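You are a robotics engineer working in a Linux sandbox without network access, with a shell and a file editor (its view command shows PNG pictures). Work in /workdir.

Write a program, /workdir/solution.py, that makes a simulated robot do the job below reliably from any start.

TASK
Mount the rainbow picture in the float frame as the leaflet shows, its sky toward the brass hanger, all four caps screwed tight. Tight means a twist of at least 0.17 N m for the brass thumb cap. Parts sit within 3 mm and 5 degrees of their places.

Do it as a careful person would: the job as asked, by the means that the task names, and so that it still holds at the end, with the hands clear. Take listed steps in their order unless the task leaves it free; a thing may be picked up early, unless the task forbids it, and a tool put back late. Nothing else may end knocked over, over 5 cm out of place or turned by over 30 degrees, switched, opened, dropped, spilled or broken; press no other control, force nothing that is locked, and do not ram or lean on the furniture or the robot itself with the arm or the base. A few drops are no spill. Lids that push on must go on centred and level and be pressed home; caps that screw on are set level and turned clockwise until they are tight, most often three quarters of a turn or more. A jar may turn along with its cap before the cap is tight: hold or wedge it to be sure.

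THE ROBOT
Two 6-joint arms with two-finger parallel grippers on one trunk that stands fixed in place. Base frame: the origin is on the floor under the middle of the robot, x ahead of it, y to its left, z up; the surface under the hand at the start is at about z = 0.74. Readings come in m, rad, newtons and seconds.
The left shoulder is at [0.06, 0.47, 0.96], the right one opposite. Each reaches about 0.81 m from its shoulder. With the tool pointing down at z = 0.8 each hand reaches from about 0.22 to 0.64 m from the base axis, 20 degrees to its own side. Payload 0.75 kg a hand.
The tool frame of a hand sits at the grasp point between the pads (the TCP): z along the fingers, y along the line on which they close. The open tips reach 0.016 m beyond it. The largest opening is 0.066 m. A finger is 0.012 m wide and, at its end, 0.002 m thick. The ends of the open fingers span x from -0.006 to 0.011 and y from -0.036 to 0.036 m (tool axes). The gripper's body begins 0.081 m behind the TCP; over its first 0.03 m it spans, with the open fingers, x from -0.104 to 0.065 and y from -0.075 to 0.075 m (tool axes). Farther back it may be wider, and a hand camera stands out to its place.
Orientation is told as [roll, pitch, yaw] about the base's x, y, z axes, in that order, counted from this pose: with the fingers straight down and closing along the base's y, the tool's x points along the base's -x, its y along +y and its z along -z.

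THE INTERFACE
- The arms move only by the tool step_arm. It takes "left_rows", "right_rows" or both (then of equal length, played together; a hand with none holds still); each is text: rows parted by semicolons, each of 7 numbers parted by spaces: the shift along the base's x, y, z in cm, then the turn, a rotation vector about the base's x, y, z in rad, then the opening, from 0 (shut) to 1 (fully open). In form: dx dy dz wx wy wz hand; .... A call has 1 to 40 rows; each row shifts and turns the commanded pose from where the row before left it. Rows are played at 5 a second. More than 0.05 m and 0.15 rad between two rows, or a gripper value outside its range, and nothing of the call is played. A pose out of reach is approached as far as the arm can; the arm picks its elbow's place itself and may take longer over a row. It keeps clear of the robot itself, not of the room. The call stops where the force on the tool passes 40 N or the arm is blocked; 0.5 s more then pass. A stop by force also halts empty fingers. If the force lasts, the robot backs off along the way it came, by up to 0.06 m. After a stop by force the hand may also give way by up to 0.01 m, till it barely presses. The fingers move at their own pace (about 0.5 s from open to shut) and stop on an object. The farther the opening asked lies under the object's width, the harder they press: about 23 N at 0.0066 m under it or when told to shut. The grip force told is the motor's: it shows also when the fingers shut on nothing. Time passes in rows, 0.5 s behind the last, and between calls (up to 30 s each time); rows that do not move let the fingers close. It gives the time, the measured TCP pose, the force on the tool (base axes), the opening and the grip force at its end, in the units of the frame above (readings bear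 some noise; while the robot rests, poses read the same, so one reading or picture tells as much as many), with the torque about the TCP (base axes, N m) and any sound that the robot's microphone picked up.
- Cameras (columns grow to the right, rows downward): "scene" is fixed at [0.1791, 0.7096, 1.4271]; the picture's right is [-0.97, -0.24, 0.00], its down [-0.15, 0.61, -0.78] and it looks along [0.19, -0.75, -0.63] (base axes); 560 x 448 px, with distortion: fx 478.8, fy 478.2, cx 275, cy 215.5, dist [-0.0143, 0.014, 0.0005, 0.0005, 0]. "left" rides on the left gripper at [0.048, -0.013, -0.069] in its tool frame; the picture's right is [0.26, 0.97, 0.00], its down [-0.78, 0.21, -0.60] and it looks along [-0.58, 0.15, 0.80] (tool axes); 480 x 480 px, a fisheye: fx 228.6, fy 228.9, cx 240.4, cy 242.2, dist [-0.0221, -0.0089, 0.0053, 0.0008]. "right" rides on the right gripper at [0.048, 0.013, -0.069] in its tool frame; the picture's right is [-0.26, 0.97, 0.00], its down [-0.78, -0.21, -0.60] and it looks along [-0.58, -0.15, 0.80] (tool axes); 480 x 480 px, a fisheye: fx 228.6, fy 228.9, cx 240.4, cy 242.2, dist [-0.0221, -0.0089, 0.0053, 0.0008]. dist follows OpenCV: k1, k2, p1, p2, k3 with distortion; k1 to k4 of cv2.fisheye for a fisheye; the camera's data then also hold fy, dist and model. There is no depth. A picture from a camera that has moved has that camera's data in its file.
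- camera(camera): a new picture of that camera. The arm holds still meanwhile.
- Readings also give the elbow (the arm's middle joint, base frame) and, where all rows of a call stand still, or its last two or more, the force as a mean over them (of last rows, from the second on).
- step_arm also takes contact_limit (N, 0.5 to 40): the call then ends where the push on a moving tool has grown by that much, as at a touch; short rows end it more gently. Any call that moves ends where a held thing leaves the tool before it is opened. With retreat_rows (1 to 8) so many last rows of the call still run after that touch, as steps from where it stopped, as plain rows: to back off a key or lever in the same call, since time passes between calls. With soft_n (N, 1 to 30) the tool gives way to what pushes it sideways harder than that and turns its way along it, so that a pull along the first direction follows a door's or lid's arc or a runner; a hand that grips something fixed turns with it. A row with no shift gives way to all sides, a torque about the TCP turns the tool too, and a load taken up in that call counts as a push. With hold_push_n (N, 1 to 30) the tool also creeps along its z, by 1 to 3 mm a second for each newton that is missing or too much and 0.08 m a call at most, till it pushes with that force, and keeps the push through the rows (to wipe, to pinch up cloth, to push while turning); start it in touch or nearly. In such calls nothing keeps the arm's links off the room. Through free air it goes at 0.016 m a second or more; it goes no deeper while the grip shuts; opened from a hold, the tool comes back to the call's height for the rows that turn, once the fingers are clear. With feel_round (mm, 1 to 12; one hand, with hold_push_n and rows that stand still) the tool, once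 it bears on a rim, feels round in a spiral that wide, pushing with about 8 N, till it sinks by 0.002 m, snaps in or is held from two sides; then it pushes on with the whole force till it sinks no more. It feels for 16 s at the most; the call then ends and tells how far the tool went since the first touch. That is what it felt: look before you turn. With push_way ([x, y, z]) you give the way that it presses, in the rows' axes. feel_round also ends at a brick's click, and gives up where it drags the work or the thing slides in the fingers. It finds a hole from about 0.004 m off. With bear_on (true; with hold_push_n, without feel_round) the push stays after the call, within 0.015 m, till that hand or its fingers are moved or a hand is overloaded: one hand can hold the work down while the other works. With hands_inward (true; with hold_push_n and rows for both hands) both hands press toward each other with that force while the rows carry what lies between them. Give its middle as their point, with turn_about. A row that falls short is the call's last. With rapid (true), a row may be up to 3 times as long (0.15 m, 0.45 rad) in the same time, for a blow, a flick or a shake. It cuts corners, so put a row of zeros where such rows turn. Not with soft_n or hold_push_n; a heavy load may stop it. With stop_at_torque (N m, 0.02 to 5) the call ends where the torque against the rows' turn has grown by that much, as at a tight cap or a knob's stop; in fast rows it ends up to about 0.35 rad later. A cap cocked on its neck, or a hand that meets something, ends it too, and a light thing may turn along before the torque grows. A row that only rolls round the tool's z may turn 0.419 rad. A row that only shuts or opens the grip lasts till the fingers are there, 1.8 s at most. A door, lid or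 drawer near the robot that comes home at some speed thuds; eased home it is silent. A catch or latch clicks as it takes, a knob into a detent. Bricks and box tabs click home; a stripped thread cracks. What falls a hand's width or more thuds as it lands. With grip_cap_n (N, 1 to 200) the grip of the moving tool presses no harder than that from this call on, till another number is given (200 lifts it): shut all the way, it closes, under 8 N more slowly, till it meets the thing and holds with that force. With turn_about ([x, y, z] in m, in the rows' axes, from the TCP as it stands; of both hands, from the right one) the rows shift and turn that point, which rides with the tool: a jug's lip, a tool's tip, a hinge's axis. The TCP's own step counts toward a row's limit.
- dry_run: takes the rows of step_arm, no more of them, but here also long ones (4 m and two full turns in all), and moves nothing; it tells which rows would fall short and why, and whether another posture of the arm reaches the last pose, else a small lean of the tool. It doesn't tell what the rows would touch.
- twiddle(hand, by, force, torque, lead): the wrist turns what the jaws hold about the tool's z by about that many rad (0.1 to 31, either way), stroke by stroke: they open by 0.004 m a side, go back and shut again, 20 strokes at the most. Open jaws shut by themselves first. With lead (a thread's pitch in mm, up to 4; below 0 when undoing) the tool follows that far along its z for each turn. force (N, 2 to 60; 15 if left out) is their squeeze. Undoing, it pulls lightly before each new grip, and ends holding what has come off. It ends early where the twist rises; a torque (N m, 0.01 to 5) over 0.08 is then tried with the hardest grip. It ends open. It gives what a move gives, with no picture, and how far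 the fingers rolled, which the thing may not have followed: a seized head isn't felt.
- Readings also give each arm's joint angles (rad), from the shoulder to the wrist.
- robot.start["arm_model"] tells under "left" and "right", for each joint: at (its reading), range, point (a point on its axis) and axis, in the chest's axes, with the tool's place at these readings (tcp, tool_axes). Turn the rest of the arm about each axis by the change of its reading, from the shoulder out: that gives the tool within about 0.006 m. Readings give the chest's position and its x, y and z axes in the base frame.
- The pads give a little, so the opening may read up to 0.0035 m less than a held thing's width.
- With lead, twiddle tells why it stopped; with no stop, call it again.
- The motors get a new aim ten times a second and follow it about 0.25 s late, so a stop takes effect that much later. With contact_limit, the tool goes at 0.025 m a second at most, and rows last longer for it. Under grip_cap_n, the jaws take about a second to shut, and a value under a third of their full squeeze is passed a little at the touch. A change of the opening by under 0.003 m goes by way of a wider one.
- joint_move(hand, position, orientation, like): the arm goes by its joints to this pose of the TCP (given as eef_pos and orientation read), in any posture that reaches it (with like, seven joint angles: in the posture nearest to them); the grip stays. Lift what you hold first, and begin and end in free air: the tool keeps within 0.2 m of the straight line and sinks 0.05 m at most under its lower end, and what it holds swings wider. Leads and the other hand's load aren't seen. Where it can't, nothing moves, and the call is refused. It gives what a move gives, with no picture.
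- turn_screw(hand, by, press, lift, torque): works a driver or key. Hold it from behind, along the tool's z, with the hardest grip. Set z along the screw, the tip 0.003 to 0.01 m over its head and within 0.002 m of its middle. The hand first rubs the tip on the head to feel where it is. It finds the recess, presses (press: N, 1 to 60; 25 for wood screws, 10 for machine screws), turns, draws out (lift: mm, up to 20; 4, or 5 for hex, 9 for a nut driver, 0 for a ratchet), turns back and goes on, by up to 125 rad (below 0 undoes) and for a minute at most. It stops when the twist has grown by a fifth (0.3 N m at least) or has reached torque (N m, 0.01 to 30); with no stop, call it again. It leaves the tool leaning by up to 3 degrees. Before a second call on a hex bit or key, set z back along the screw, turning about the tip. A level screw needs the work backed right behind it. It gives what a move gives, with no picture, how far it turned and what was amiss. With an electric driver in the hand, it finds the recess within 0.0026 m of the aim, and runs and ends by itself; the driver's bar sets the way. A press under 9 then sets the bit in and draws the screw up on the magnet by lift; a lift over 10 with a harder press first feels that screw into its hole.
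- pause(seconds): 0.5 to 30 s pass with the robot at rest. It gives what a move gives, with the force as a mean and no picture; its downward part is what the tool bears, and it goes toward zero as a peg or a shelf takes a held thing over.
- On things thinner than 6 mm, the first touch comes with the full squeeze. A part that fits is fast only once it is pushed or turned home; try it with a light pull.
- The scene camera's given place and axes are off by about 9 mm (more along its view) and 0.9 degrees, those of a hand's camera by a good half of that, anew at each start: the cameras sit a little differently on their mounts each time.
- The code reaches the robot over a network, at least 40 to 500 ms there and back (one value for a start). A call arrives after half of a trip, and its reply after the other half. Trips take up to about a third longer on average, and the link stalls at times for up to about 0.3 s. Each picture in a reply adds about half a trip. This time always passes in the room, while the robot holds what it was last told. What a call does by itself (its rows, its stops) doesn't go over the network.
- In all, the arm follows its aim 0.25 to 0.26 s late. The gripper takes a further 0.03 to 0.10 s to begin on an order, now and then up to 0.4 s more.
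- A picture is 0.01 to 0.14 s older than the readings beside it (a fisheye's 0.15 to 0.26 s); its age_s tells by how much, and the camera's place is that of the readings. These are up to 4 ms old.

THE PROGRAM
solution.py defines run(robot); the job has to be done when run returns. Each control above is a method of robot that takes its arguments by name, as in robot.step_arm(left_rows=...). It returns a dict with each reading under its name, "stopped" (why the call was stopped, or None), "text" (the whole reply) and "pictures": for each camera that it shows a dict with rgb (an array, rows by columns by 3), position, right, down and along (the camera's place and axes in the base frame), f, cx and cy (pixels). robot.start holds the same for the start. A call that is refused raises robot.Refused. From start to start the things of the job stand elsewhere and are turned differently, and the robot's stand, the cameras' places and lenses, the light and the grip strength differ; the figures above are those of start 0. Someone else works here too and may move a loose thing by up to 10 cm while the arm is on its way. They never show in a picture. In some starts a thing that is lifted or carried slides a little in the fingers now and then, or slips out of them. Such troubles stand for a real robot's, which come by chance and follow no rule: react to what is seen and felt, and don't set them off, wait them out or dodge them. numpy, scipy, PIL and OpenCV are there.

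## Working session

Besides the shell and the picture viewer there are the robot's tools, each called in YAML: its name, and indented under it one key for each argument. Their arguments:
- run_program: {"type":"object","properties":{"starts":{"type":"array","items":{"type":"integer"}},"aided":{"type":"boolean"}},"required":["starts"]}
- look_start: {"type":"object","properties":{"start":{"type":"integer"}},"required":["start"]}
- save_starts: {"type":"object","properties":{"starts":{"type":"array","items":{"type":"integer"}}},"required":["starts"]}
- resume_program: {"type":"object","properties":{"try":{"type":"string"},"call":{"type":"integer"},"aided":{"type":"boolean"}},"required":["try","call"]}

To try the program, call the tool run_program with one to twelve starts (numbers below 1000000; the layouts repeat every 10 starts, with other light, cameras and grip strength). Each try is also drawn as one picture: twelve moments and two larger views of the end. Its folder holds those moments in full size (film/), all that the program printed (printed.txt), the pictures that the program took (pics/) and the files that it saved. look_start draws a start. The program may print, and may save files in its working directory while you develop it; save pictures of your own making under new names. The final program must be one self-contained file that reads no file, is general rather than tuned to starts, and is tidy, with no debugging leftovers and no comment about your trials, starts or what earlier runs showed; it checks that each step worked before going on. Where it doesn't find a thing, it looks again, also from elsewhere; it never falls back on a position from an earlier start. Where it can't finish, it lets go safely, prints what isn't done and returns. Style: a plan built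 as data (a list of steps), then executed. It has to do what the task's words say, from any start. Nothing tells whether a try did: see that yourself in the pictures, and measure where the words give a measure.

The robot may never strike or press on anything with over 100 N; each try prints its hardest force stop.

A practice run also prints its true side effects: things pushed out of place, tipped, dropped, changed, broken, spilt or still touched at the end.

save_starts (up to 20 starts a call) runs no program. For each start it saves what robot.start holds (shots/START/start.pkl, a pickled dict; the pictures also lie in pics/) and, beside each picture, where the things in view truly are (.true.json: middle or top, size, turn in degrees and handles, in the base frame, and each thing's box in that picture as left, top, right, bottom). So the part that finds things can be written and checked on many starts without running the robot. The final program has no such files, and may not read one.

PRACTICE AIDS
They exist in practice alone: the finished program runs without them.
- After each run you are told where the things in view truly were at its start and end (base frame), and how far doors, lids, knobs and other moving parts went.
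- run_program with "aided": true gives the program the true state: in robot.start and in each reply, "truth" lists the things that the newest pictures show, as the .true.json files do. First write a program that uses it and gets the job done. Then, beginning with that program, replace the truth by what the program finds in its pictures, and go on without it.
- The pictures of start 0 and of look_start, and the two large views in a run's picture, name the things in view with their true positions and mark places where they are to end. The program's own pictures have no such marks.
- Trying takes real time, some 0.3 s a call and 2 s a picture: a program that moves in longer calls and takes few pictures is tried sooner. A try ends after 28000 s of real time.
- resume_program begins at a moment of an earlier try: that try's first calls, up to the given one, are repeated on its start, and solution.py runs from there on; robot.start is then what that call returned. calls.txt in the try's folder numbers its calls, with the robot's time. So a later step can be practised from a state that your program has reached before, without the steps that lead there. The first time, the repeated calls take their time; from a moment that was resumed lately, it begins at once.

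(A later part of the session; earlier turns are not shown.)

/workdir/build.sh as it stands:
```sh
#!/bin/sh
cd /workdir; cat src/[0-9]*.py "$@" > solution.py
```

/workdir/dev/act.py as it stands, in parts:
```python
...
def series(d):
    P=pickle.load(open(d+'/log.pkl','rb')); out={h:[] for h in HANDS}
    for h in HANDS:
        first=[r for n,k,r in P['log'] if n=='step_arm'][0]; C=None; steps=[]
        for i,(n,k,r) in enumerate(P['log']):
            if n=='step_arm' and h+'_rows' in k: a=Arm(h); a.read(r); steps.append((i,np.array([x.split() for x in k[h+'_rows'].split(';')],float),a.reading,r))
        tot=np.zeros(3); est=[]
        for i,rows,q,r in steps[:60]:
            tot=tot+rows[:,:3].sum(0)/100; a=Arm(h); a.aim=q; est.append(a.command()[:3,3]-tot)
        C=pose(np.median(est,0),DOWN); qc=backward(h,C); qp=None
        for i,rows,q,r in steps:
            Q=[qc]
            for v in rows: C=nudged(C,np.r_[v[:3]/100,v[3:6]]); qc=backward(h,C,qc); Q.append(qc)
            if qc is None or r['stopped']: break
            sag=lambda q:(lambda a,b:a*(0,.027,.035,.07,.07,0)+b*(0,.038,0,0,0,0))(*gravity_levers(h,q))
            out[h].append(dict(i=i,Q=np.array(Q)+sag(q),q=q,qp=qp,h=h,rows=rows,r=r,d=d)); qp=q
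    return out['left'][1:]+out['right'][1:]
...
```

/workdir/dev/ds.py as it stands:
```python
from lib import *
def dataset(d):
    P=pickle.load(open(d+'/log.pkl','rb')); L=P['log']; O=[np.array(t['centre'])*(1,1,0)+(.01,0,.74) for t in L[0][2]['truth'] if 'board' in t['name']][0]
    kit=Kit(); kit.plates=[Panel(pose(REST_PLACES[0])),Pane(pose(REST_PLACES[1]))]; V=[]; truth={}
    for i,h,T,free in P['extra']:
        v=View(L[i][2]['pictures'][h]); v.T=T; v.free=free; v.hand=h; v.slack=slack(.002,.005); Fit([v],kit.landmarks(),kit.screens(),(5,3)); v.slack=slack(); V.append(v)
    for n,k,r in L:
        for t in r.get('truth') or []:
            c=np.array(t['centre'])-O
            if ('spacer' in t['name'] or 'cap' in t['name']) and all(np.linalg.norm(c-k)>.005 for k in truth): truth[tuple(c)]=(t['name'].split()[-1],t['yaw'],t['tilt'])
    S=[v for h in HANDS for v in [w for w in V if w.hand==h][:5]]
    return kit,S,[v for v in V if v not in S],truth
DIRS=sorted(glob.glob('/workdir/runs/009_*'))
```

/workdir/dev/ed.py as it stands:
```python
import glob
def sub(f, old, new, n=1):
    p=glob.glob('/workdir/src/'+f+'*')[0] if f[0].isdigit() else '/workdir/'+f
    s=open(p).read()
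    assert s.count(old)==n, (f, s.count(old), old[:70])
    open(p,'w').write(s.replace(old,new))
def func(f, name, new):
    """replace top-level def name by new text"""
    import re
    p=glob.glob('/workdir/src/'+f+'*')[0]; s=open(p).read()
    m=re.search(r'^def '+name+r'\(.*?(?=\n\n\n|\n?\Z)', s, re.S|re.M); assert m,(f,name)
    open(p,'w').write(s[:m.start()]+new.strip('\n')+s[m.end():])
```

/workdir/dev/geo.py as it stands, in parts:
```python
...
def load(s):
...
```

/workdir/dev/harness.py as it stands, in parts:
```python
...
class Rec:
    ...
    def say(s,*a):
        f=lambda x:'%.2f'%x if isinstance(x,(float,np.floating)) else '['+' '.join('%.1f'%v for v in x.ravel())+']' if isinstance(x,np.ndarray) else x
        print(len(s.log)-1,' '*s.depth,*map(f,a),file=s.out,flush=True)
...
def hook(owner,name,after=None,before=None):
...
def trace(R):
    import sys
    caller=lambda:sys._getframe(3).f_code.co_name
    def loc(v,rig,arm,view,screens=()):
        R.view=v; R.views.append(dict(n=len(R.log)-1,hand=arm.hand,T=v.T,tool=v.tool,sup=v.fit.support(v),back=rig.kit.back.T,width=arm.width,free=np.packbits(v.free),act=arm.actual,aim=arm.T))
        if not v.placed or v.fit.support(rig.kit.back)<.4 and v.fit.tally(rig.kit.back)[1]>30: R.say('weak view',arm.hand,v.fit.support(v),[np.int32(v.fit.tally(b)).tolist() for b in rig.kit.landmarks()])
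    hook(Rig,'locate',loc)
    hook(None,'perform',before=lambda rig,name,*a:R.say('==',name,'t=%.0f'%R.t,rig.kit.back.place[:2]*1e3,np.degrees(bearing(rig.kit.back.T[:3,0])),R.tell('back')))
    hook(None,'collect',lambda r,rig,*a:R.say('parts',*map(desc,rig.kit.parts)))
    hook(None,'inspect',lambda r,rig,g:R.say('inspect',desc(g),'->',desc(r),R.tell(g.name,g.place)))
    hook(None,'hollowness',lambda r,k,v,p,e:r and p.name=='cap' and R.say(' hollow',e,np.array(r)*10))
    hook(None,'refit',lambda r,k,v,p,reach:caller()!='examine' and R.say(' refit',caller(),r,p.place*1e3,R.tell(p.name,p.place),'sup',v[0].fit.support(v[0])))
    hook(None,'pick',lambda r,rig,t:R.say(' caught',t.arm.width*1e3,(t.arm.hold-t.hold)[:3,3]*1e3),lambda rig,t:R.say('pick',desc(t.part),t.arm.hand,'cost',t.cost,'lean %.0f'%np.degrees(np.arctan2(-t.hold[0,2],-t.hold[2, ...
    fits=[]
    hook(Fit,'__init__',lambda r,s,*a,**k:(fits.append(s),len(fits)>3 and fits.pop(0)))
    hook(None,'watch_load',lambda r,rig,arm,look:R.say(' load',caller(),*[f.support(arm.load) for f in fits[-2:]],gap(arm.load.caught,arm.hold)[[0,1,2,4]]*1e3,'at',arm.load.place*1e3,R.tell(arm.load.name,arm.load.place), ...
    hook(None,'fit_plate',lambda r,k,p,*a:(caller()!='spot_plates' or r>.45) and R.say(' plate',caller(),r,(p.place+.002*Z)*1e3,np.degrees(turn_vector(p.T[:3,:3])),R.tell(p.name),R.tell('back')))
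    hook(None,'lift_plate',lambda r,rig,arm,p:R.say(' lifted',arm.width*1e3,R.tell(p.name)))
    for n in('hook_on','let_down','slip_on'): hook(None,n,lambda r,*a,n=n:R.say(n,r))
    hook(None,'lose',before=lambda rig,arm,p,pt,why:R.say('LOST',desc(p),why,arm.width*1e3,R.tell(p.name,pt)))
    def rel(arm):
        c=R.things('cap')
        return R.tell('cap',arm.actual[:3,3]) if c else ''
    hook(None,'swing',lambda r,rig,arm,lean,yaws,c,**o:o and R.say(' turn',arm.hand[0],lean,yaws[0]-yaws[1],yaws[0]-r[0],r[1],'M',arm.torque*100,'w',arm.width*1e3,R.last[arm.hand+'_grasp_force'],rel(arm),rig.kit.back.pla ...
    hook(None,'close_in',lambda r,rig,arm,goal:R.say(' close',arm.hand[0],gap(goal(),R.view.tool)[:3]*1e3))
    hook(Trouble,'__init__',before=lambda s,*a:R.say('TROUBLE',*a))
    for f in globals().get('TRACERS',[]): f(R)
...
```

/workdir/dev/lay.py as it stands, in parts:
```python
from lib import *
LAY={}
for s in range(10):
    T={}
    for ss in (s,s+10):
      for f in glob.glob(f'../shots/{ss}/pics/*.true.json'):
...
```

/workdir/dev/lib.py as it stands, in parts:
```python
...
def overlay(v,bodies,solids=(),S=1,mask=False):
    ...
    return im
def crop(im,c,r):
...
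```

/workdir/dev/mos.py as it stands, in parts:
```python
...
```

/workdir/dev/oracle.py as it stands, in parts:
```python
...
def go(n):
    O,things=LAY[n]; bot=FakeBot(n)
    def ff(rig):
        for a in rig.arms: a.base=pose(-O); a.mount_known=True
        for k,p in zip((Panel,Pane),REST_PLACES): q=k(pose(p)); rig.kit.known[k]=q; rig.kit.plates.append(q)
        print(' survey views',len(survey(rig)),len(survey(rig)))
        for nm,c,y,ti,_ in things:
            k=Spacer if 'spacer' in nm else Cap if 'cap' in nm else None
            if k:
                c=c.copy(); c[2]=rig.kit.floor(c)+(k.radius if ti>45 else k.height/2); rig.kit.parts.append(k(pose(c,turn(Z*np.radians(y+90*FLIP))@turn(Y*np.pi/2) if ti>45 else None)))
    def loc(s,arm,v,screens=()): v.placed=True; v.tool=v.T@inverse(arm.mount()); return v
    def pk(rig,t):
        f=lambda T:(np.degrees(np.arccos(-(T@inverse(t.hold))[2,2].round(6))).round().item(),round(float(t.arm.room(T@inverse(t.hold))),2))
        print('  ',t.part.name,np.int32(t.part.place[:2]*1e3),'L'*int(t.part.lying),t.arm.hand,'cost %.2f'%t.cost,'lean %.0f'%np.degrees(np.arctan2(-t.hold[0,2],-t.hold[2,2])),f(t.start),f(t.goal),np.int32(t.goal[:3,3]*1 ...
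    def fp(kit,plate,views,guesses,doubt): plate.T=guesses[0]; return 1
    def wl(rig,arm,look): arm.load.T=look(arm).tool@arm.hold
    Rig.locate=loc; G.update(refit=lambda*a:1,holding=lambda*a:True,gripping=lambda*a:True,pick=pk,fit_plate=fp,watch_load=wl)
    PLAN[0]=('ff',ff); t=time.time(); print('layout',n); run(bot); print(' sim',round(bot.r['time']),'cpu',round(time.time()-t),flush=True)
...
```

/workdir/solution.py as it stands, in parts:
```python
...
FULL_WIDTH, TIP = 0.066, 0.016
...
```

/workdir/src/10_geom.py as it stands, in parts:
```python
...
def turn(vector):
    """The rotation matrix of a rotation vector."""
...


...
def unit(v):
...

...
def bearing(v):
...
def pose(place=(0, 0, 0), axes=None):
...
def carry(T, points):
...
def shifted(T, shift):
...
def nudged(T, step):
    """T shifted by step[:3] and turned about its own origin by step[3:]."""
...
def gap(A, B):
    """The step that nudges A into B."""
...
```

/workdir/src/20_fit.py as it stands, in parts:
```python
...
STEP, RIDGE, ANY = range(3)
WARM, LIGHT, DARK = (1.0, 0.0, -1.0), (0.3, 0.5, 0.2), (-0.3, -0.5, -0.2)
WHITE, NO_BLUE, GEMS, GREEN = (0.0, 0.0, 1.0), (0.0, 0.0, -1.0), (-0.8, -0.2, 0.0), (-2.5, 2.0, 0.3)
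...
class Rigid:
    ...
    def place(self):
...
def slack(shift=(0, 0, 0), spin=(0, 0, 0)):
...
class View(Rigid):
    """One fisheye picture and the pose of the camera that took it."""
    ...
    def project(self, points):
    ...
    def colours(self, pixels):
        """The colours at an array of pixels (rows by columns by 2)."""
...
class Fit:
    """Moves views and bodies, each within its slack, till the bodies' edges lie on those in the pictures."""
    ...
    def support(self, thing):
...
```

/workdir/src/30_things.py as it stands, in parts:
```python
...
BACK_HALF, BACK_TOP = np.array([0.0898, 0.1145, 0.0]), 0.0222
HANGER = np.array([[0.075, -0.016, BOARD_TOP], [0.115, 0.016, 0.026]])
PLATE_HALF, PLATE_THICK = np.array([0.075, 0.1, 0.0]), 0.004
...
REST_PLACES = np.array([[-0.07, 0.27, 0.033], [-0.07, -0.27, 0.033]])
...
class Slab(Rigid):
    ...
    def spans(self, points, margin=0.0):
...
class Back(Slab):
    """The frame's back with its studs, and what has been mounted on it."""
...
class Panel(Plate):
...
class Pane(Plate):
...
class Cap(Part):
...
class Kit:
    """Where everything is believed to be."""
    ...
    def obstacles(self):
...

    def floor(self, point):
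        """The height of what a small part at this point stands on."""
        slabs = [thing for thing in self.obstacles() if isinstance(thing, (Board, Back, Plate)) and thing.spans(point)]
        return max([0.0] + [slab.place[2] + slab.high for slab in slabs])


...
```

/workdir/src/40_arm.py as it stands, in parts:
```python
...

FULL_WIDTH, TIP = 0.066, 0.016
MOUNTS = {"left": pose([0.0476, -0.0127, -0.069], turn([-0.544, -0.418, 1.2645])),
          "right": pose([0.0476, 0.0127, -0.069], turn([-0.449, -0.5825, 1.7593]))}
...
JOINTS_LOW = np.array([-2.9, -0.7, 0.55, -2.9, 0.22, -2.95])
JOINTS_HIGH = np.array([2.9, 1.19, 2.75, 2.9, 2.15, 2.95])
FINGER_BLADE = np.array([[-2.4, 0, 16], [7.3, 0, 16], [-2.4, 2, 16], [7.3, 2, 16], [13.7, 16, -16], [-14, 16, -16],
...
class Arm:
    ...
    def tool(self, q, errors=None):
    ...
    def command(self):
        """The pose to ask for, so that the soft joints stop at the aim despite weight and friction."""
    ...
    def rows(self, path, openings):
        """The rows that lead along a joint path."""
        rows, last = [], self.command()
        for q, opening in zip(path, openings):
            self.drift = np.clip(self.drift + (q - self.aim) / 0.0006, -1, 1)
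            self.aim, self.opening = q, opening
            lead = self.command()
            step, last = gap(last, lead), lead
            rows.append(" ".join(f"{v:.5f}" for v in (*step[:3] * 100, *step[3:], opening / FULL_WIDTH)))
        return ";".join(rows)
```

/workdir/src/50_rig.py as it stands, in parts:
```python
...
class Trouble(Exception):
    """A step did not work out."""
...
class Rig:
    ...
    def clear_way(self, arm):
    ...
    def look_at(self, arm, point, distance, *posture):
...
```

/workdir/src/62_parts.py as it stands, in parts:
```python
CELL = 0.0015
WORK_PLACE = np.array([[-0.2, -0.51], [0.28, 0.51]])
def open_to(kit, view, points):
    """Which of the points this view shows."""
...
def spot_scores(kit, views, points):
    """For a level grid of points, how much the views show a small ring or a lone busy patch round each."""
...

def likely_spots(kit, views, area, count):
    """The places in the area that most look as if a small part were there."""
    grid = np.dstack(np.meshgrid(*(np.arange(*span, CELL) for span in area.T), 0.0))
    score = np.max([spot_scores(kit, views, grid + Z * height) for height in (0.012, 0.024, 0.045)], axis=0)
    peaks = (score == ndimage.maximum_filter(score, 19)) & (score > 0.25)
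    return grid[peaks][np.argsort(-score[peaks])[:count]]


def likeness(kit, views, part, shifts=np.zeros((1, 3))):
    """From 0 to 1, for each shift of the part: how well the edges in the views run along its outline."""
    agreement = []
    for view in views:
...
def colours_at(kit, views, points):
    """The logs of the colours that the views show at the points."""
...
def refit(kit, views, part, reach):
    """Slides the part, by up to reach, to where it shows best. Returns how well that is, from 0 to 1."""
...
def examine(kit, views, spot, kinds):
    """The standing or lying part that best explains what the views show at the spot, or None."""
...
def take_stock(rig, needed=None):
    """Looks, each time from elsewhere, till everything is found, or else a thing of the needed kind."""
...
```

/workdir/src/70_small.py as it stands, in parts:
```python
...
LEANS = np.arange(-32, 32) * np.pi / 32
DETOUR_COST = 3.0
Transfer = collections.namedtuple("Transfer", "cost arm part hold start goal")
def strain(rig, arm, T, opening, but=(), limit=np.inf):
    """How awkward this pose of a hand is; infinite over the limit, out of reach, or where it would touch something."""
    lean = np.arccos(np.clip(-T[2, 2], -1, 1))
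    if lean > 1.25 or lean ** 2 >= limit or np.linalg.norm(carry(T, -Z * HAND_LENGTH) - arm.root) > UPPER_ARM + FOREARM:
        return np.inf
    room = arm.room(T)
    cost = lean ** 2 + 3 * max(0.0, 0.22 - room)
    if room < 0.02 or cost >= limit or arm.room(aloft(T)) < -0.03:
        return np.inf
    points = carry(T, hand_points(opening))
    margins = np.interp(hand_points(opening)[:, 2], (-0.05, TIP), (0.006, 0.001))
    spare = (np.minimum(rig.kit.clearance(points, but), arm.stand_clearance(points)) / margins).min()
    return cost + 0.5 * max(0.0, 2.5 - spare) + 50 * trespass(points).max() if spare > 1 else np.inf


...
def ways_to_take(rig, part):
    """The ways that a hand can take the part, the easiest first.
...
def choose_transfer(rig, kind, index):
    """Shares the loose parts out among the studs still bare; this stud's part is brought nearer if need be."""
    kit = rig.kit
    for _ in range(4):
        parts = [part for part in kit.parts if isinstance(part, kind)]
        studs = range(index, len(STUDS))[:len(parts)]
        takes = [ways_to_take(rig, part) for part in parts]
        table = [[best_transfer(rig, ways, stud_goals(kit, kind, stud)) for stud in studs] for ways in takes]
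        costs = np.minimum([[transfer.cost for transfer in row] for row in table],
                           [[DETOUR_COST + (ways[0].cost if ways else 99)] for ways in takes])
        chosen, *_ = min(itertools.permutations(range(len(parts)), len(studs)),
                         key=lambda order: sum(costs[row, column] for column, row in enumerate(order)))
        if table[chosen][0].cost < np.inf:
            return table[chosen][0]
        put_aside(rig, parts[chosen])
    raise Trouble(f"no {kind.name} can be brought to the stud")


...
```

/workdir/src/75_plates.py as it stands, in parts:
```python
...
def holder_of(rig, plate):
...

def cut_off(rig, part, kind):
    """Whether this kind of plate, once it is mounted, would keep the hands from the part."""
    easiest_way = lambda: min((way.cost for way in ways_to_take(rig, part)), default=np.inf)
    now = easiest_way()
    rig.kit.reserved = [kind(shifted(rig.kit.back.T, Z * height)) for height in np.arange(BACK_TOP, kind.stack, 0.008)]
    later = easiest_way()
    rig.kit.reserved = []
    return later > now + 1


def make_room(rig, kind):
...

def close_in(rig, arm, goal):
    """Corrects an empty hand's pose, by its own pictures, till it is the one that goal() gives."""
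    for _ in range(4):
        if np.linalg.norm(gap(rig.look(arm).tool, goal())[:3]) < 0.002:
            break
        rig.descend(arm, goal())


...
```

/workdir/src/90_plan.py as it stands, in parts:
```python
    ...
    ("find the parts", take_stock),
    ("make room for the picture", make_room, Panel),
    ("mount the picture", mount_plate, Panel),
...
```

```bash
cd /workdir/dev && ls ../runs/010_start44/pics | head -12; cat > rv.py <<'EOF'
# loader of recorded views of a harness run
from lib import *
import os
class Run:
    def __init__(s,name):
        s.d=glob.glob('/workdir/runs/'+name)[-1]; P=pickle.load(open(s.d+'/log.pkl','rb')); s.log,s.recs,s.O=P['log'],P['views'],P['O']
        s.cams=[i for i,(n,k,r) in enumerate(s.log) if n=='camera']
    def file(s,rec):
        if rec['n']==0 or s.log[rec['n']][0]!='camera': return s.d+'/pics/000_%s.png'%rec['hand']
        fs=sorted([f for f in glob.glob(s.d+'/pics/*.png') if not os.path.basename(f).startswith('000_')],key=lambda f:int(os.path.basename(f).split('_')[0]))
        assert len(fs)==len(s.cams),(len(fs),len(s.cams)); return fs[s.cams.index(rec['n'])]
    def views(s,a,b=None):
        out=[]
        for rec in s.recs:
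            if a<=rec['n']<=(a if b is None else b):
                f=s.file(rec); p=json.load(open(f[:-3]+'json')); p['rgb']=cv2.imread(f)[...,::-1]; p.setdefault('f',p.get('fx')); v=View(p)
                v.T,v.tool,v.rec,v.n,v.hand,v.placed=rec['T'],rec['tool'],rec,rec['n'],rec['hand'],rec['sup']>.25; v.free=np.unpackbits(rec['free']).reshape(480,480)>0; out.append(v)
        return out
    def kit(s,v,plates=True):
        k=Kit(); k.back.T=v.rec['back']
        if plates: k.plates=[Panel(pose(REST_PLACES[0])),Pane(pose(REST_PLACES[1]))]
        return k
EOF
cat > t.py <<'EOF'
from rv import *
r=Run('010_start44'); V=r.views(1,26); k=r.kit(V[-1]); p=np.array([.186,-.064,.009]); ims=[]
for v in V:
    s=v.place-p; print(v.n,v.hand,v.placed,open_to(k,v,p[None]),np.linalg.norm(s).round(2),unit(s)[2].round(2),v.project(p))
    if v.n in(4,6,16,17,18,19): im=overlay(v,[],mask=True); cv2.circle(im,tuple(np.int32(v.project(p))),14,(255,0,255)); ims.append(im)
print(likely_spots(k,[v for v in V if v.placed],p[:2]+[[-.05],[.05]],5))
cv2.imwrite('a.png',np.hstack(ims)[...,::-1])
EOF
OMP_NUM_THREADS=1 python3 t.py
```

```text
000_left.json
000_left.png
000_right.json
000_right.png
000_scene.json
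000_scene.png
003_left.json
003_left.png
006_left.json
006_left.png
008_left.json
008_left.png
3 left True [False] 0.46 0.55 [100.58 304.24]
5 left True [ True] 0.31 0.46 [171.8 142.3]
7 left True [False] 0.39 0.4 [131.73 243.15]
9 left True [ True] 0.51 0.37 [216.22 348.09]
11 left True [False] 0.53 0.36 [-80.25 190.82]
13 left True [ True] 0.54 0.38 [247.51 362.97]
16 right True [False] 0.41 0.62 [371.9  288.73]
18 right True [ True] 0.24 0.79 [230.19 176.2 ]
20 right True [False] 0.27 0.71 [330.94 222.07]
22 right True [ True] 0.39 0.49 [313.59 321.16]
24 right True [False] 0.42 0.45 [543.67  70.72]
26 right True [ True] 0.46 0.45 [280.84 344.54]
[[ 0.15 -0.07  0.  ]
 [ 0.23 -0.04  0.  ]
 [ 0.21 -0.05  0.  ]
 [ 0.14 -0.09  0.  ]
 [ 0.14 -0.11  0.  ]]
```

```bash
cd /workdir/dev && cat > t.py <<'EOF'
from rv import *
r=Run('010_start44'); V=r.views(1,26); k=r.kit(V[-1]); p=np.array([.186,-.064,.009]); ims=[]
v=[v for v in V if v.n==18][0]; im=overlay(v,[]); z=cv2.resize(crop(im,v.project(p),40),(480,480),interpolation=cv2.INTER_CUBIC)
area=p[:2]+[[-.06],[.06]]
grid = np.dstack(np.meshgrid(*(np.arange(*span, CELL) for span in area.T), 0.0)); sc=spot_scores(k,V,grid+Z*.012); print(sc[36:45,36:45].max())
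g=examine(k,V,p,[Spacer,Cap]); print(g and (g.shown,g.place,g.axis))
cv2.imwrite('a.png',np.hstack([im,z,cv2.cvtColor(cv2.resize(np.uint8(np.clip(sc*400,0,255)),(480,480)),8)])[...,::-1])
EOF
OMP_NUM_THREADS=1 python3 t.py
```

```text
0.622965613416534
(np.float64(0.5307698534694872), array([ 0.19, -0.06,  0.01]), array([1.  , 0.03, 0.  ]))
```

View /workdir/dev/a.png

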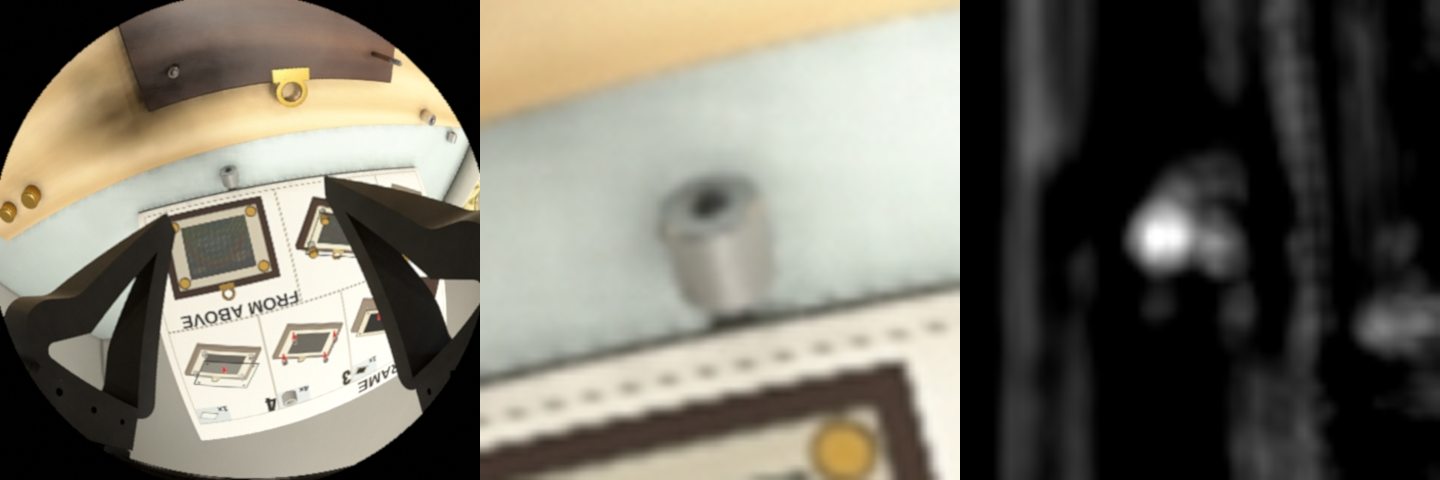

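```bash
cd /workdir && cat > /tmp/p3.py <<'EOF'
import sys; sys.path.insert(0,'/workdir/dev')
from ed import *
func('62','likely_spots','''
def likely_spots(kit, views, area, count):
    """The places in the area that most look as if a small part were there."""
    grid = np.dstack(np.meshgrid(*(np.arange(*span, CELL) for span in area.T), 0.0))
    floors, spots = kit.floor(grid).round(3), []
    for floor in np.unique(floors):
        score = spot_scores(kit, views, grid + Z * (floor + 0.014))
        peaks = (score == ndimage.maximum_filter(score, 19)) & (score > 0.25) & ndimage.maximum_filter(floors == floor, 13)
        spots += zip(score[peaks], grid[peaks])
    return [spot for _, spot in sorted(spots, key=lambda spot: -spot[0])[:count]]
''')
sub('30','''    def floor(self, point):
        """The height of what a small part at this point stands on."""
        slabs = [thing for thing in self.obstacles() if isinstance(thing, (Board, Back, Plate)) and thing.spans(point)]
        return max([0.0] + [slab.place[2] + slab.high for slab in slabs])
''','''    def floor(self, points):
        """The height of what a small part at each point stands on."""
        slabs = [thing for thing in self.obstacles() if isinstance(thing, (Board, Back, Plate))]
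        return np.max([slab.spans(points) * (slab.place[2] + slab.high) for slab in slabs], axis=0)
''')
sub('40','2.9, 1.19, 2.75','2.9, 1.215, 2.75')
sub('70','cost = lean ** 2 + 3 * max(0.0, 0.22 - room)','cost = lean ** 2 + np.interp(room, (0.0, 0.08, 0.22), (1.5, 0.4, 0.0))')
sub('70','DETOUR_COST = 3.0','DETOUR_COST = 2.5')
sub('70','''        if table[chosen][0].cost < np.inf:
            return''','''        if table[chosen][0].cost <= costs[chosen, 0]:
            return''')
func('75','cut_off','''
def cut_off(rig, part, kind):
    """Whether the frame, with this kind of plate on it and slid a little, would keep the hands from the part."""
    easiest_way = lambda: min((way.cost for way in ways_to_take(rig, part)), default=np.inf)
    now, slid = easiest_way(), shifted(rig.kit.back.T, 0.006 * unit((part.place - rig.kit.back.place) * (1, 1, 0)))
    rig.kit.reserved = [Back(slid), *(kind(shifted(slid, Z * height)) for height in np.arange(BACK_TOP, kind.stack, 0.008))]
    later = easiest_way()
    rig.kit.reserved = []
    return later > now + 1
''')
EOF
python3 /tmp/p3.py; cd dev; cat > det2.py <<'EOF'
from ds import *
from rv import Run
from lay import LAY
def test(name,kit,S,n):
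    t=time.time(); tr=[(nm.split()[-1],c,ti) for nm,c,y,ti,_ in LAY[n%10][1] if 'spacer' in nm or 'cap' in nm]
    G=[g for g in (examine(kit,S,s,[Spacer,Cap]) for s in likely_spots(kit,S,WORK_PLACE,30)) if g]
    near=lambda g,c:np.linalg.norm((g.place-c)[:2])<.006
    print(name,' '.join('%s%s%.2f'%(nm[0],'L'*(ti>45),max([g.shown for g in G if near(g,c) and g.name==nm]+[0])) for nm,c,ti in tr),'| false',np.array(sorted([g.shown for g in G if not any(np.linalg.norm((g.place-c)[:2])<.017 for _,c,_ in tr)])[::-1][:4]),'%.0fs'%(time.time()-t),flush=True)
if sys.argv[1]=='a':
    for d in DIRS[:7]: kit,S,_,_=dataset(d); test(d[-7:],kit,S,int(d.split('start')[1]))
else:
    for d in DIRS[7:]: kit,S,_,_=dataset(d); test(d[-7:],kit,S,int(d.split('start')[1]))
    for n in (40,42,44,47): r=Run('010_start%d'%n); V=[v for v in r.views(1,26) if v.placed]; test(n,r.kit(V[-1]),V,n)
EOF
export OMP_NUM_THREADS=1; python3 det2.py a > /tmp/a.txt & python3 det2.py b; wait; cat /tmp/a.txt
```

```text
start37 s0.73 s0.76 s0.70 s0.72 c0.75 c0.75 c0.76 c0.74 | false [0.26 0.24 0.24 0.22] 12s
start38 s0.57 s0.69 sL0.60 s0.75 c0.70 c0.76 c0.72 c0.69 | false [0.35 0.25 0.22 0.18] 12s
_start9 s0.64 s0.71 sL0.51 s0.71 c0.74 c0.76 c0.70 c0.73 | false [0.31 0.25 0.25 0.24] 11s
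40 s0.63 s0.69 s0.79 s0.82 c0.68 c0.76 c0.77 c0.75 | false [0.32 0.27 0.26 0.24] 13s
42 s0.57 s0.76 s0.64 s0.73 c0.76 cL0.66 c0.72 c0.74 | false [0.34 0.25 0.22 0.19] 12s
44 sL0.68 s0.75 sL0.53 s0.78 c0.73 c0.73 c0.71 c0.75 | false [0.37 0.34 0.25 0.21] 12s
47 s0.70 s0.75 s0.71 s0.73 c0.75 c0.74 c0.72 c0.69 | false [0.35 0.25 0.25 0.23] 12s
start30 s0.66 s0.68 s0.77 s0.79 c0.74 c0.77 c0.79 c0.75 | false [0.37 0.27 0.26 0.26] 13s
start31 s0.75 s0.74 s0.73 s0.71 c0.74 c0.76 c0.77 c0.73 | false [0.29 0.27 0.24 0.24] 12s
start32 s0.63 s0.72 s0.71 s0.71 c0.75 cL0.64 c0.54 c0.75 | false [0.37 0.24 0.24 0.24] 13s
start33 s0.83 s0.66 s0.76 s0.73 c0.78 c0.72 c0.81 c0.76 | false [0.37 0.23 0.23 0.19] 12s
start34 sL0.68 s0.71 sL0.54 s0.79 c0.74 c0.76 c0.74 c0.72 | false [0.36 0.34 0.34 0.24] 14s
start35 sL0.53 s0.74 s0.76 s0.70 c0.73 c0.69 c0.72 c0.76 | false [0.36 0.25 0.23 0.2 ] 12s
start36 s0.77 sL0.61 sL0.66 s0.75 c0.76 c0.72 c0.75 c0.79 | false [0.27 0.23 0.22 0.21] 13s
```

```bash
cd /workdir/dev && cat > t.py <<'EOF'
from rv import *
r=Run('010_start42')
# lying cap: rake test in the inspect + pick views
V=[v for v in r.views(27,80)+r.views(264,272) if np.linalg.norm(v.place-(.122,-.415,.012))<.2 and v.placed]; k=r.kit(V[0]); print([v.n for v in V])
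for rake in (-.17,-.087,0,.087,.17):
  out=[]
  for yaw in (-98,-88,-78):
    p=Cap(pose((.122,-.4155,.0119),turn(Z*np.radians(yaw))@turn(Y*(np.pi/2-rake)))); s=refit(k,V,p,.003); out.append('%.2f y%.0f'%(s,np.degrees(bearing(p.axis))))
  print(rake,out)
tr=lambda n:min([t for t in r.log[n][2]['truth'] if 'cap' in t['name']],key=lambda t:np.linalg.norm(np.array(t['centre'])-r.O-(.06,.085,.07)))
print(tr(275)); ims=[]
for n in (275,300,302,361):
  v=r.views(n)[0]; c=np.array(tr(n)['centre'])-r.O; out=[]
  for a in (-.2,-.1,0,.1,.2):
    p=Cap(pose(c,turn(v.tool[:3,1]*a))); p.slack=slack(.0015); f=Fit([v],[p],(),(8,4,2)); out.append('%.2f'%f.support(p))
    if n==275 and abs(a)<.15: ims.append(crop(overlay(v,[p],S=4),v.project(c)*4,200))
  print(n,tr(n)['tilt'],out)
cv2.imwrite('a.png',np.hstack(ims)[...,::-1])
EOF
OMP_NUM_THREADS=1 python3 t.py
```

```text
[34, 47, 49, 51, 266, 268, 270, 272]
-0.17 ['0.50 y-101', '0.44 y-91', '0.40 y-80']
-0.087 ['0.53 y-102', '0.49 y-92', '0.47 y-90']
0 ['0.60 y-101', '0.54 y-93', '0.52 y-92']
0.087 ['0.65 y-98', '0.65 y-98', '0.56 y-89']
0.17 ['0.65 y-96', '0.64 y-95', '0.62 y-92']
{'name': 'brass thumb cap', 'centre': [0.46, 0.033, 0.825], 'size': [0.024, 0.024, 0.015], 'yaw': -23.0, 'tilt': 7, 'foot_top_z': [0.815, 0.834]}
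275 7 ['0.45', '0.48', '0.63', '0.71', '0.65']
300 6 ['0.51', '0.61', '0.71', '0.60', '0.52']
302 5 ['0.51', '0.56', '0.70', '0.63', '0.59']
361 0 ['0.65', '0.72', '0.76', '0.68', '0.54']
```

```bash
cd /workdir && cat > /tmp/p4.py <<'EOF'
import sys; sys.path.insert(0,'/workdir/dev')
from ed import *
sub('75','''def close_in(rig, arm, goal):''','''def lopsidedness(kit, views, thing, corner, tint):
    """How much more of the tint a strip across the thing's +x end has than one across its other end."""
    strip = np.linspace(corner, np.multiply(corner, (1, -1, 1)), 15)
    ends = [colours_at(kit, views, carry(thing.T, strip * (end, 1, 1))) @ tint for end in (1, -1)]
    return np.median(ends[0]) - np.median(ends[1]) if min(map(len, ends)) else 0.0


def check_sky(rig):
    """Makes sure that the picture's blue end and the frame's brass end point the same way."""
    take_stock(rig, Panel)
    kit, panel = rig.kit, rig.kit.known[Panel]
    arm = holder_of(rig, panel)
    rig.clear_way(arm)
    views = [rig.look_at(arm, thing.place, 0.2) for thing in (kit.back, panel)]
    sky = lopsidedness(kit, views, panel, (0.049, 0.06, PLATE_THICK), BLUE)
    brass = lopsidedness(kit, views, kit.back, (0.083, 0.008, HANGER[1, 2]), LIGHT)
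    if sky * brass < 0:
        raise Trouble("the picture lies with its sky away from the hanger")


def close_in(rig, arm, goal):''')
sub('20','WARM, LIGHT, DARK = (1.0, 0.0, -1.0), (0.3, 0.5, 0.2), (-0.3, -0.5, -0.2)','WARM, BLUE, LIGHT, DARK = (1.0, 0.0, -1.0), (0.0, -1.0, 1.0), (0.3, 0.5, 0.2), (-0.3, -0.5, -0.2)')
sub('90','''    ("make room for the picture"''','''    ("check which way the picture lies", check_sky),
    ("make room for the picture"''')
sub('dev/harness.py','''    hook(Trouble,''','''    hook(None,'lopsidedness',lambda r,*a:R.say(' lop',r))
    hook(Trouble,''')
sub('dev/oracle.py','G.update(','G.update(lopsidedness=lambda*a:1,')
EOF
python3 /tmp/p4.py; cd dev; cat > t.py <<'EOF'
from rv import *
for n in (40,42,44,47):
    r=Run('010_start%d'%n); V=r.views(3,7); k=r.kit(V[0]); print(lopsidedness(k,V,k.plates[0],(0.049, 0.06, PLATE_THICK), BLUE),lopsidedness(k,V,k.back,(0.083, 0.008, HANGER[1, 2]), LIGHT))
EOF
export OMP_NUM_THREADS=1; python3 t.py; python3 oracle.py 4 8 5 3 1 2>&1 | grep -v "A cap is" > /tmp/a.txt & python3 oracle.py 2 6 9 0 7 2>&1 | grep -v "A cap is" > /tmp/b.txt; wait; cat /tmp/a.txt /tmp/b.txt | grep -v "cost 0\.\|survey views 12 12"
```

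```text
0.5532546043395996 0.31369094848632884
0.6423196792602539 0.48009858131408745
0.6461734771728516 -0.06457118988037092
0.6178770065307617 0.30294499397277885
Still running in the background as job /tmp/bash_jobs.1000/96ec44bd9d78 (pid 3906).
```

```bash
cd /workdir/dev; cat > t.py <<'EOF'
from rv import *
ims=[]
for n in (40,42,44,47):
    r=Run('010_start%d'%n); V=r.views(3,7)+r.views(16,20); k=r.kit(V[0]); print(np.array([lopsidedness(k,[v],k.back,(0.083, 0.008, HANGER[1, 2]), BLUE) for v in V]))
    v=V[1]; g=np.dstack(np.meshgrid(np.arange(.05,.13,.0004),np.arange(-.04,.04,.0004),.024)); ims.append(v.colours(v.project(g)))
cv2.imwrite('a.png',np.hstack(ims)[...,::-1])
EOF
export OMP_NUM_THREADS=1; python3 t.py; sleep 100; cat /tmp/a.txt /tmp/b.txt | grep -v "cost 0\.\|survey views 12 12"
```

```text
[-0.74  0.    0.    0.    0.    0.  ]
[-0.69  0.    0.    0.    0.    0.  ]
[0. 0. 0. 0. 0. 0.]
[0. 0. 0. 0. 0. 0.]
layout 4
   spacer [131 206]  left cost 1.24 lean -39 (39.0, 0.17) (39.0, 0.17) [60 85 57]
   spacer [185 -64] L right cost 2.96 lean -51 (39.0, 0.04) (51.0, 0.25) [ 60 -85  57]
   spacer [170 322] L left cost 1.97 lean -45 (45.0, 0.16) (45.0, 0.21) [-135   89   18]
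The picture is mounted.
 sim 1525 cpu 76
layout 8
   spacer [-36 421] L left cost 2.38 lean -56 (34.0, 0.46) (56.0, 0.14) [-60 -85  57]
   cap [166 -94]  right cost 2.17 lean -34 (34.0, 0.09) (34.0, 0.21) [-135   60   16]
Traceback (most recent call last):
  File "/workdir/dev/oracle.py", line 26, in <module>
    FLIP=-1 if n[0]=='-' else 1; go(abs(int(n)))
                                 ~~^^^^^^^^^^^^^
  File "/workdir/dev/oracle.py", line 23, in go
    PLAN[0]=('ff',ff); t=time.time(); print('layout',n); run(bot); print(' sim',round(bot.r['time']),'cpu',round(time.time()-t),flush=True)
                                                         ~~~^^^^^
  File "/workdir/src/90_plan.py", line 46, in run
    left = list(itertools.dropwhile(lambda step: perform(rig, *step), PLAN))
  File "/workdir/src/90_plan.py", line 46, in <lambda>
    left = list(itertools.dropwhile(lambda step: perform(rig, *step), PLAN))
                                                 ~~~~~~~^^^^^^^^^^^^
  File "/workdir/src/90_plan.py", line 36, in perform
    action(rig, *arguments)
    ~~~~~~^^^^^^^^^^^^^^^^^
  File "/workdir/src/75_plates.py", line 71, in make_room
    put_aside(rig, part)
    ~~~~~~~~~^^^^^^^^^^^
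  File "/workdir/src/70_small.py", line 219, in put_aside
    set_down(rig, transfer.arm, transfer.goal)
    ~~~~~~~~^^^^^^^^^^^^^^^^^^^^^^^^^^^^^^^^^^
  File "/workdir/src/70_small.py", line 195, in set_down
    bring(rig, arm, goal)
    ~~~~~^^^^^^^^^^^^^^^^
  File "/workdir/src/70_small.py", line 178, in bring
    rig.travel(arm, shifted(goal, Z * 0.025) @ inverse(arm.hold))
    ~~~~~~~~~~^^^^^^^^^^^^^^^^^^^^^^^^^^^^^^^^^^^^^^^^^^^^^^^^^^^
  File "/workdir/src/50_rig.py", line 116, in travel
    if not self.play({arm: path}, None if opening is None else np.where(risen, opening, arm.opening)):
           ~~~~~~~~~^^^^^^^^^^^^^^^^^^^^^^^^^^^^^^^^^^^^^^^^^^^^^^^^^^^^^^^^^^^^^^^^^^^^^^^^^^^^^^^^^
  File "/workdir/src/50_rig.py", line 82, in play
    reply = self.note(self.robot.step_arm(**rows, **options))
                      ~~~~~~~~~~~~~~~~~~~^^^^^^^^^^^^^^^^^^^
  File "/workdir/dev/fake.py", line 15, in step_arm
    v=np.array(row.split(),float); assert np.linalg.norm(v[:3])<5 and np.linalg.norm(v[3:6])<.15 and 0<=v[6]<=1,v
                                          ^^^^^^^^^^^^^^^^^^^^^^^^^^^^^^^^^^^^^^^^^^^^^^^^^^^^^^^^^^^^^^^^^^^^^
AssertionError: [-0.19 -0.17 -5.03 -0.03  0.01 -0.    0.  ]
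layout 2
   cap [ 122 -415] L right cost 4.30 lean -45 (40.0, 0.37) (45.0, 0.2) [-135   60   16]
The picture is mounted.
 sim 1381 cpu 150
layout 6
   spacer [170 250] L left cost 1.25 lean -51 (39.0, 0.26) (51.0, 0.24) [60 85 57]
   spacer [170 381] L left cost 2.52 lean -56 (34.0, 0.23) (56.0, 0.26) [-60 -85  57]
The picture is mounted.
 sim 1345 cpu 101
layout 9
   spacer [173 338] L left cost 1.62 lean -51 (39.0, 0.09) (51.0, 0.25) [-60 -85  57]
The picture is mounted.
 sim 1350 cpu 117
layout 0
   cap [176  67]  left cost 1.63 lean -34 (34.0, 0.08) (34.0, 0.28) [-135   60   16]
   cap [ 232 -304]  right cost 2.90 lean -11 (11.0, 0.25) (11.0, 0.32) [ 60 -85  59]
The picture is mounted.
 sim 1425 cpu 107
layout 7
   spacer [119 393]  left cost 2.12 lean -45 (45.0, 0.46) (45.0, 0.1) [ 60 -85  57]
The picture is mounted.
 sim 1363 cpu 109[ WARN:0@0.640] global loadsave.cpp:1063 imwrite_ Unsupported depth image for selected encoder is fallbacked to CV_8U.
```

View /workdir/dev/a.png

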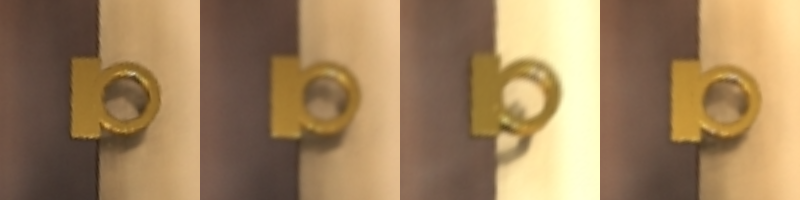

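```bash
cd /workdir && cat > /tmp/p5.py <<'EOF'
import sys; sys.path.insert(0,'/workdir/dev')
from ed import *
sub('75','''    brass = lopsidedness(kit, views, kit.back, (0.083, 0.008, HANGER[1, 2]), LIGHT)
    if sky * brass < 0:''','''    brass = -lopsidedness(kit, views, kit.back, (0.084, 0.01, 0.024), BLUE)
    if sky * brass < -0.1:''')
sub('40','''            lead = self.command()
            step, last = gap(last, lead), lead
''','''            step = gap(last, self.command())
            step /= max(1.0, *np.linalg.norm(step.reshape(2, 3), axis=1) / LONGEST_ROW)
            last = nudged(last, step)
''')
sub('40','FULL_WIDTH, TIP = 0.066, 0.016\n','FULL_WIDTH, TIP, LONGEST_ROW = 0.066, 0.016, (0.049, 0.148)\n')
EOF
python3 /tmp/p5.py; cd dev; export OMP_NUM_THREADS=1; python3 oracle.py 8 3 2>&1 | grep -v "A cap is" > /tmp/a.txt & python3 oracle.py 5 1 2>&1 | grep -v "A cap is" > /tmp/b.txt; wait; cat /tmp/a.txt /tmp/b.txt | grep -v "cost 0\.\|survey views 12 12"; cd ..; ./build.sh dev/harness.py; cd dev; python3 fake.py 0 | tail -3
```

```text
layout 8
While trying to check which way the picture lies: the picture lies with its sky away from the hanger.
While trying to check which way the picture lies: the picture lies with its sky away from the hanger.
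While trying to check which way the picture lies: the picture lies with its sky away from the hanger.
While trying to check which way the picture lies: the picture lies with its sky away from the hanger.
Not done: check which way the picture lies; make room for the picture; mount the picture; put on the top left spacer; put on the top right spacer; put on the bottom left spacer; put on the bottom right spacer; make room for the pane; mount the pane; screw on the top left cap; screw on the top right cap; screw on the bottom left cap; screw on the bottom right cap
 sim 134 cpu 1
layout 3
While trying to check which way the picture lies: the picture lies with its sky away from the hanger.
While trying to check which way the picture lies: the picture lies with its sky away from the hanger.
While trying to check which way the picture lies: the picture lies with its sky away from the hanger.
While trying to check which way the picture lies: the picture lies with its sky away from the hanger.
Not done: check which way the picture lies; make room for the picture; mount the picture; put on the top left spacer; put on the top right spacer; put on the bottom left spacer; put on the bottom right spacer; make room for the pane; mount the pane; screw on the top left cap; screw on the top right cap; screw on the bottom left cap; screw on the bottom right cap
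 sim 137 cpu 1
layout 5
While trying to check which way the picture lies: the picture lies with its sky away from the hanger.
While trying to check which way the picture lies: the picture lies with its sky away from the hanger.
While trying to check which way the picture lies: the picture lies with its sky away from the hanger.
While trying to check which way the picture lies: the picture lies with its sky away from the hanger.
Not done: check which way the picture lies; make room for the picture; mount the picture; put on the top left spacer; put on the top right spacer; put on the bottom left spacer; put on the bottom right spacer; make room for the pane; mount the pane; screw on the top left cap; screw on the top right cap; screw on the bottom left cap; screw on the bottom right cap
 sim 134 cpu 1
layout 1
While trying to check which way the picture lies: the picture lies with its sky away from the hanger.
While trying to check which way the picture lies: the picture lies with its sky away from the hanger.
While trying to check which way the picture lies: the picture lies with its sky away from the hanger.
While trying to check which way the picture lies: the picture lies with its sky away from the hanger.
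Not done: check which way the picture lies; make room for the picture; mount the picture; put on the top left spacer; put on the top right spacer; put on the bottom left spacer; put on the bottom right spacer; make room for the pane; mount the pane; screw on the top left cap; screw on the top right cap; screw on the bottom left cap; screw on the bottom right cap
 sim 136 cpu 1
While trying to mount the picture: the picture was not caught.
Not done: mount the picture; put on the top left spacer; put on the top right spacer; put on the bottom left spacer; put on the bottom right spacer; make room for the pane; mount the pane; screw on the top left cap; screw on the top right cap; screw on the bottom left cap; screw on the bottom right cap
0 341.1999999999998
```

```bash
cd /workdir && sed -i 's/lopsidedness=lambda\*a:1/lopsidedness=lambda*a:0/' dev/oracle.py
cd dev; export OMP_NUM_THREADS=1; python3 oracle.py 8 3 2>&1 | grep -v "A cap is" > /tmp/a.txt & python3 oracle.py 5 1 2>&1 | grep -v "A cap is" > /tmp/b.txt; wait; cat /tmp/a.txt /tmp/b.txt | grep -v "cost 0\.\|survey views 12 12"
```

```text
layout 8
   spacer [-36 421] L left cost 2.38 lean -56 (34.0, 0.46) (56.0, 0.14) [-60 -85  57]
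   cap [166 -94]  right cost 2.17 lean -34 (34.0, 0.09) (34.0, 0.21) [-135   60   16]
The picture is mounted.
 sim 1616 cpu 90
layout 3
   spacer [170 227]  left cost 1.47 lean -34 (34.0, 0.08) (34.0, 0.28) [-60  85  57]
The picture is mounted.
 sim 1351 cpu 121
layout 5
   spacer [189 237]  left cost 1.01 lean -28 (28.0, 0.17) (28.0, 0.24) [60 85 57]
   spacer [128 422] L left cost 1.87 lean -56 (34.0, 0.12) (56.0, 0.19) [-60 -85  57]
The picture is mounted.
 sim 1423 cpu 99
layout 1
The picture is mounted.
 sim 1415 cpu 114
```

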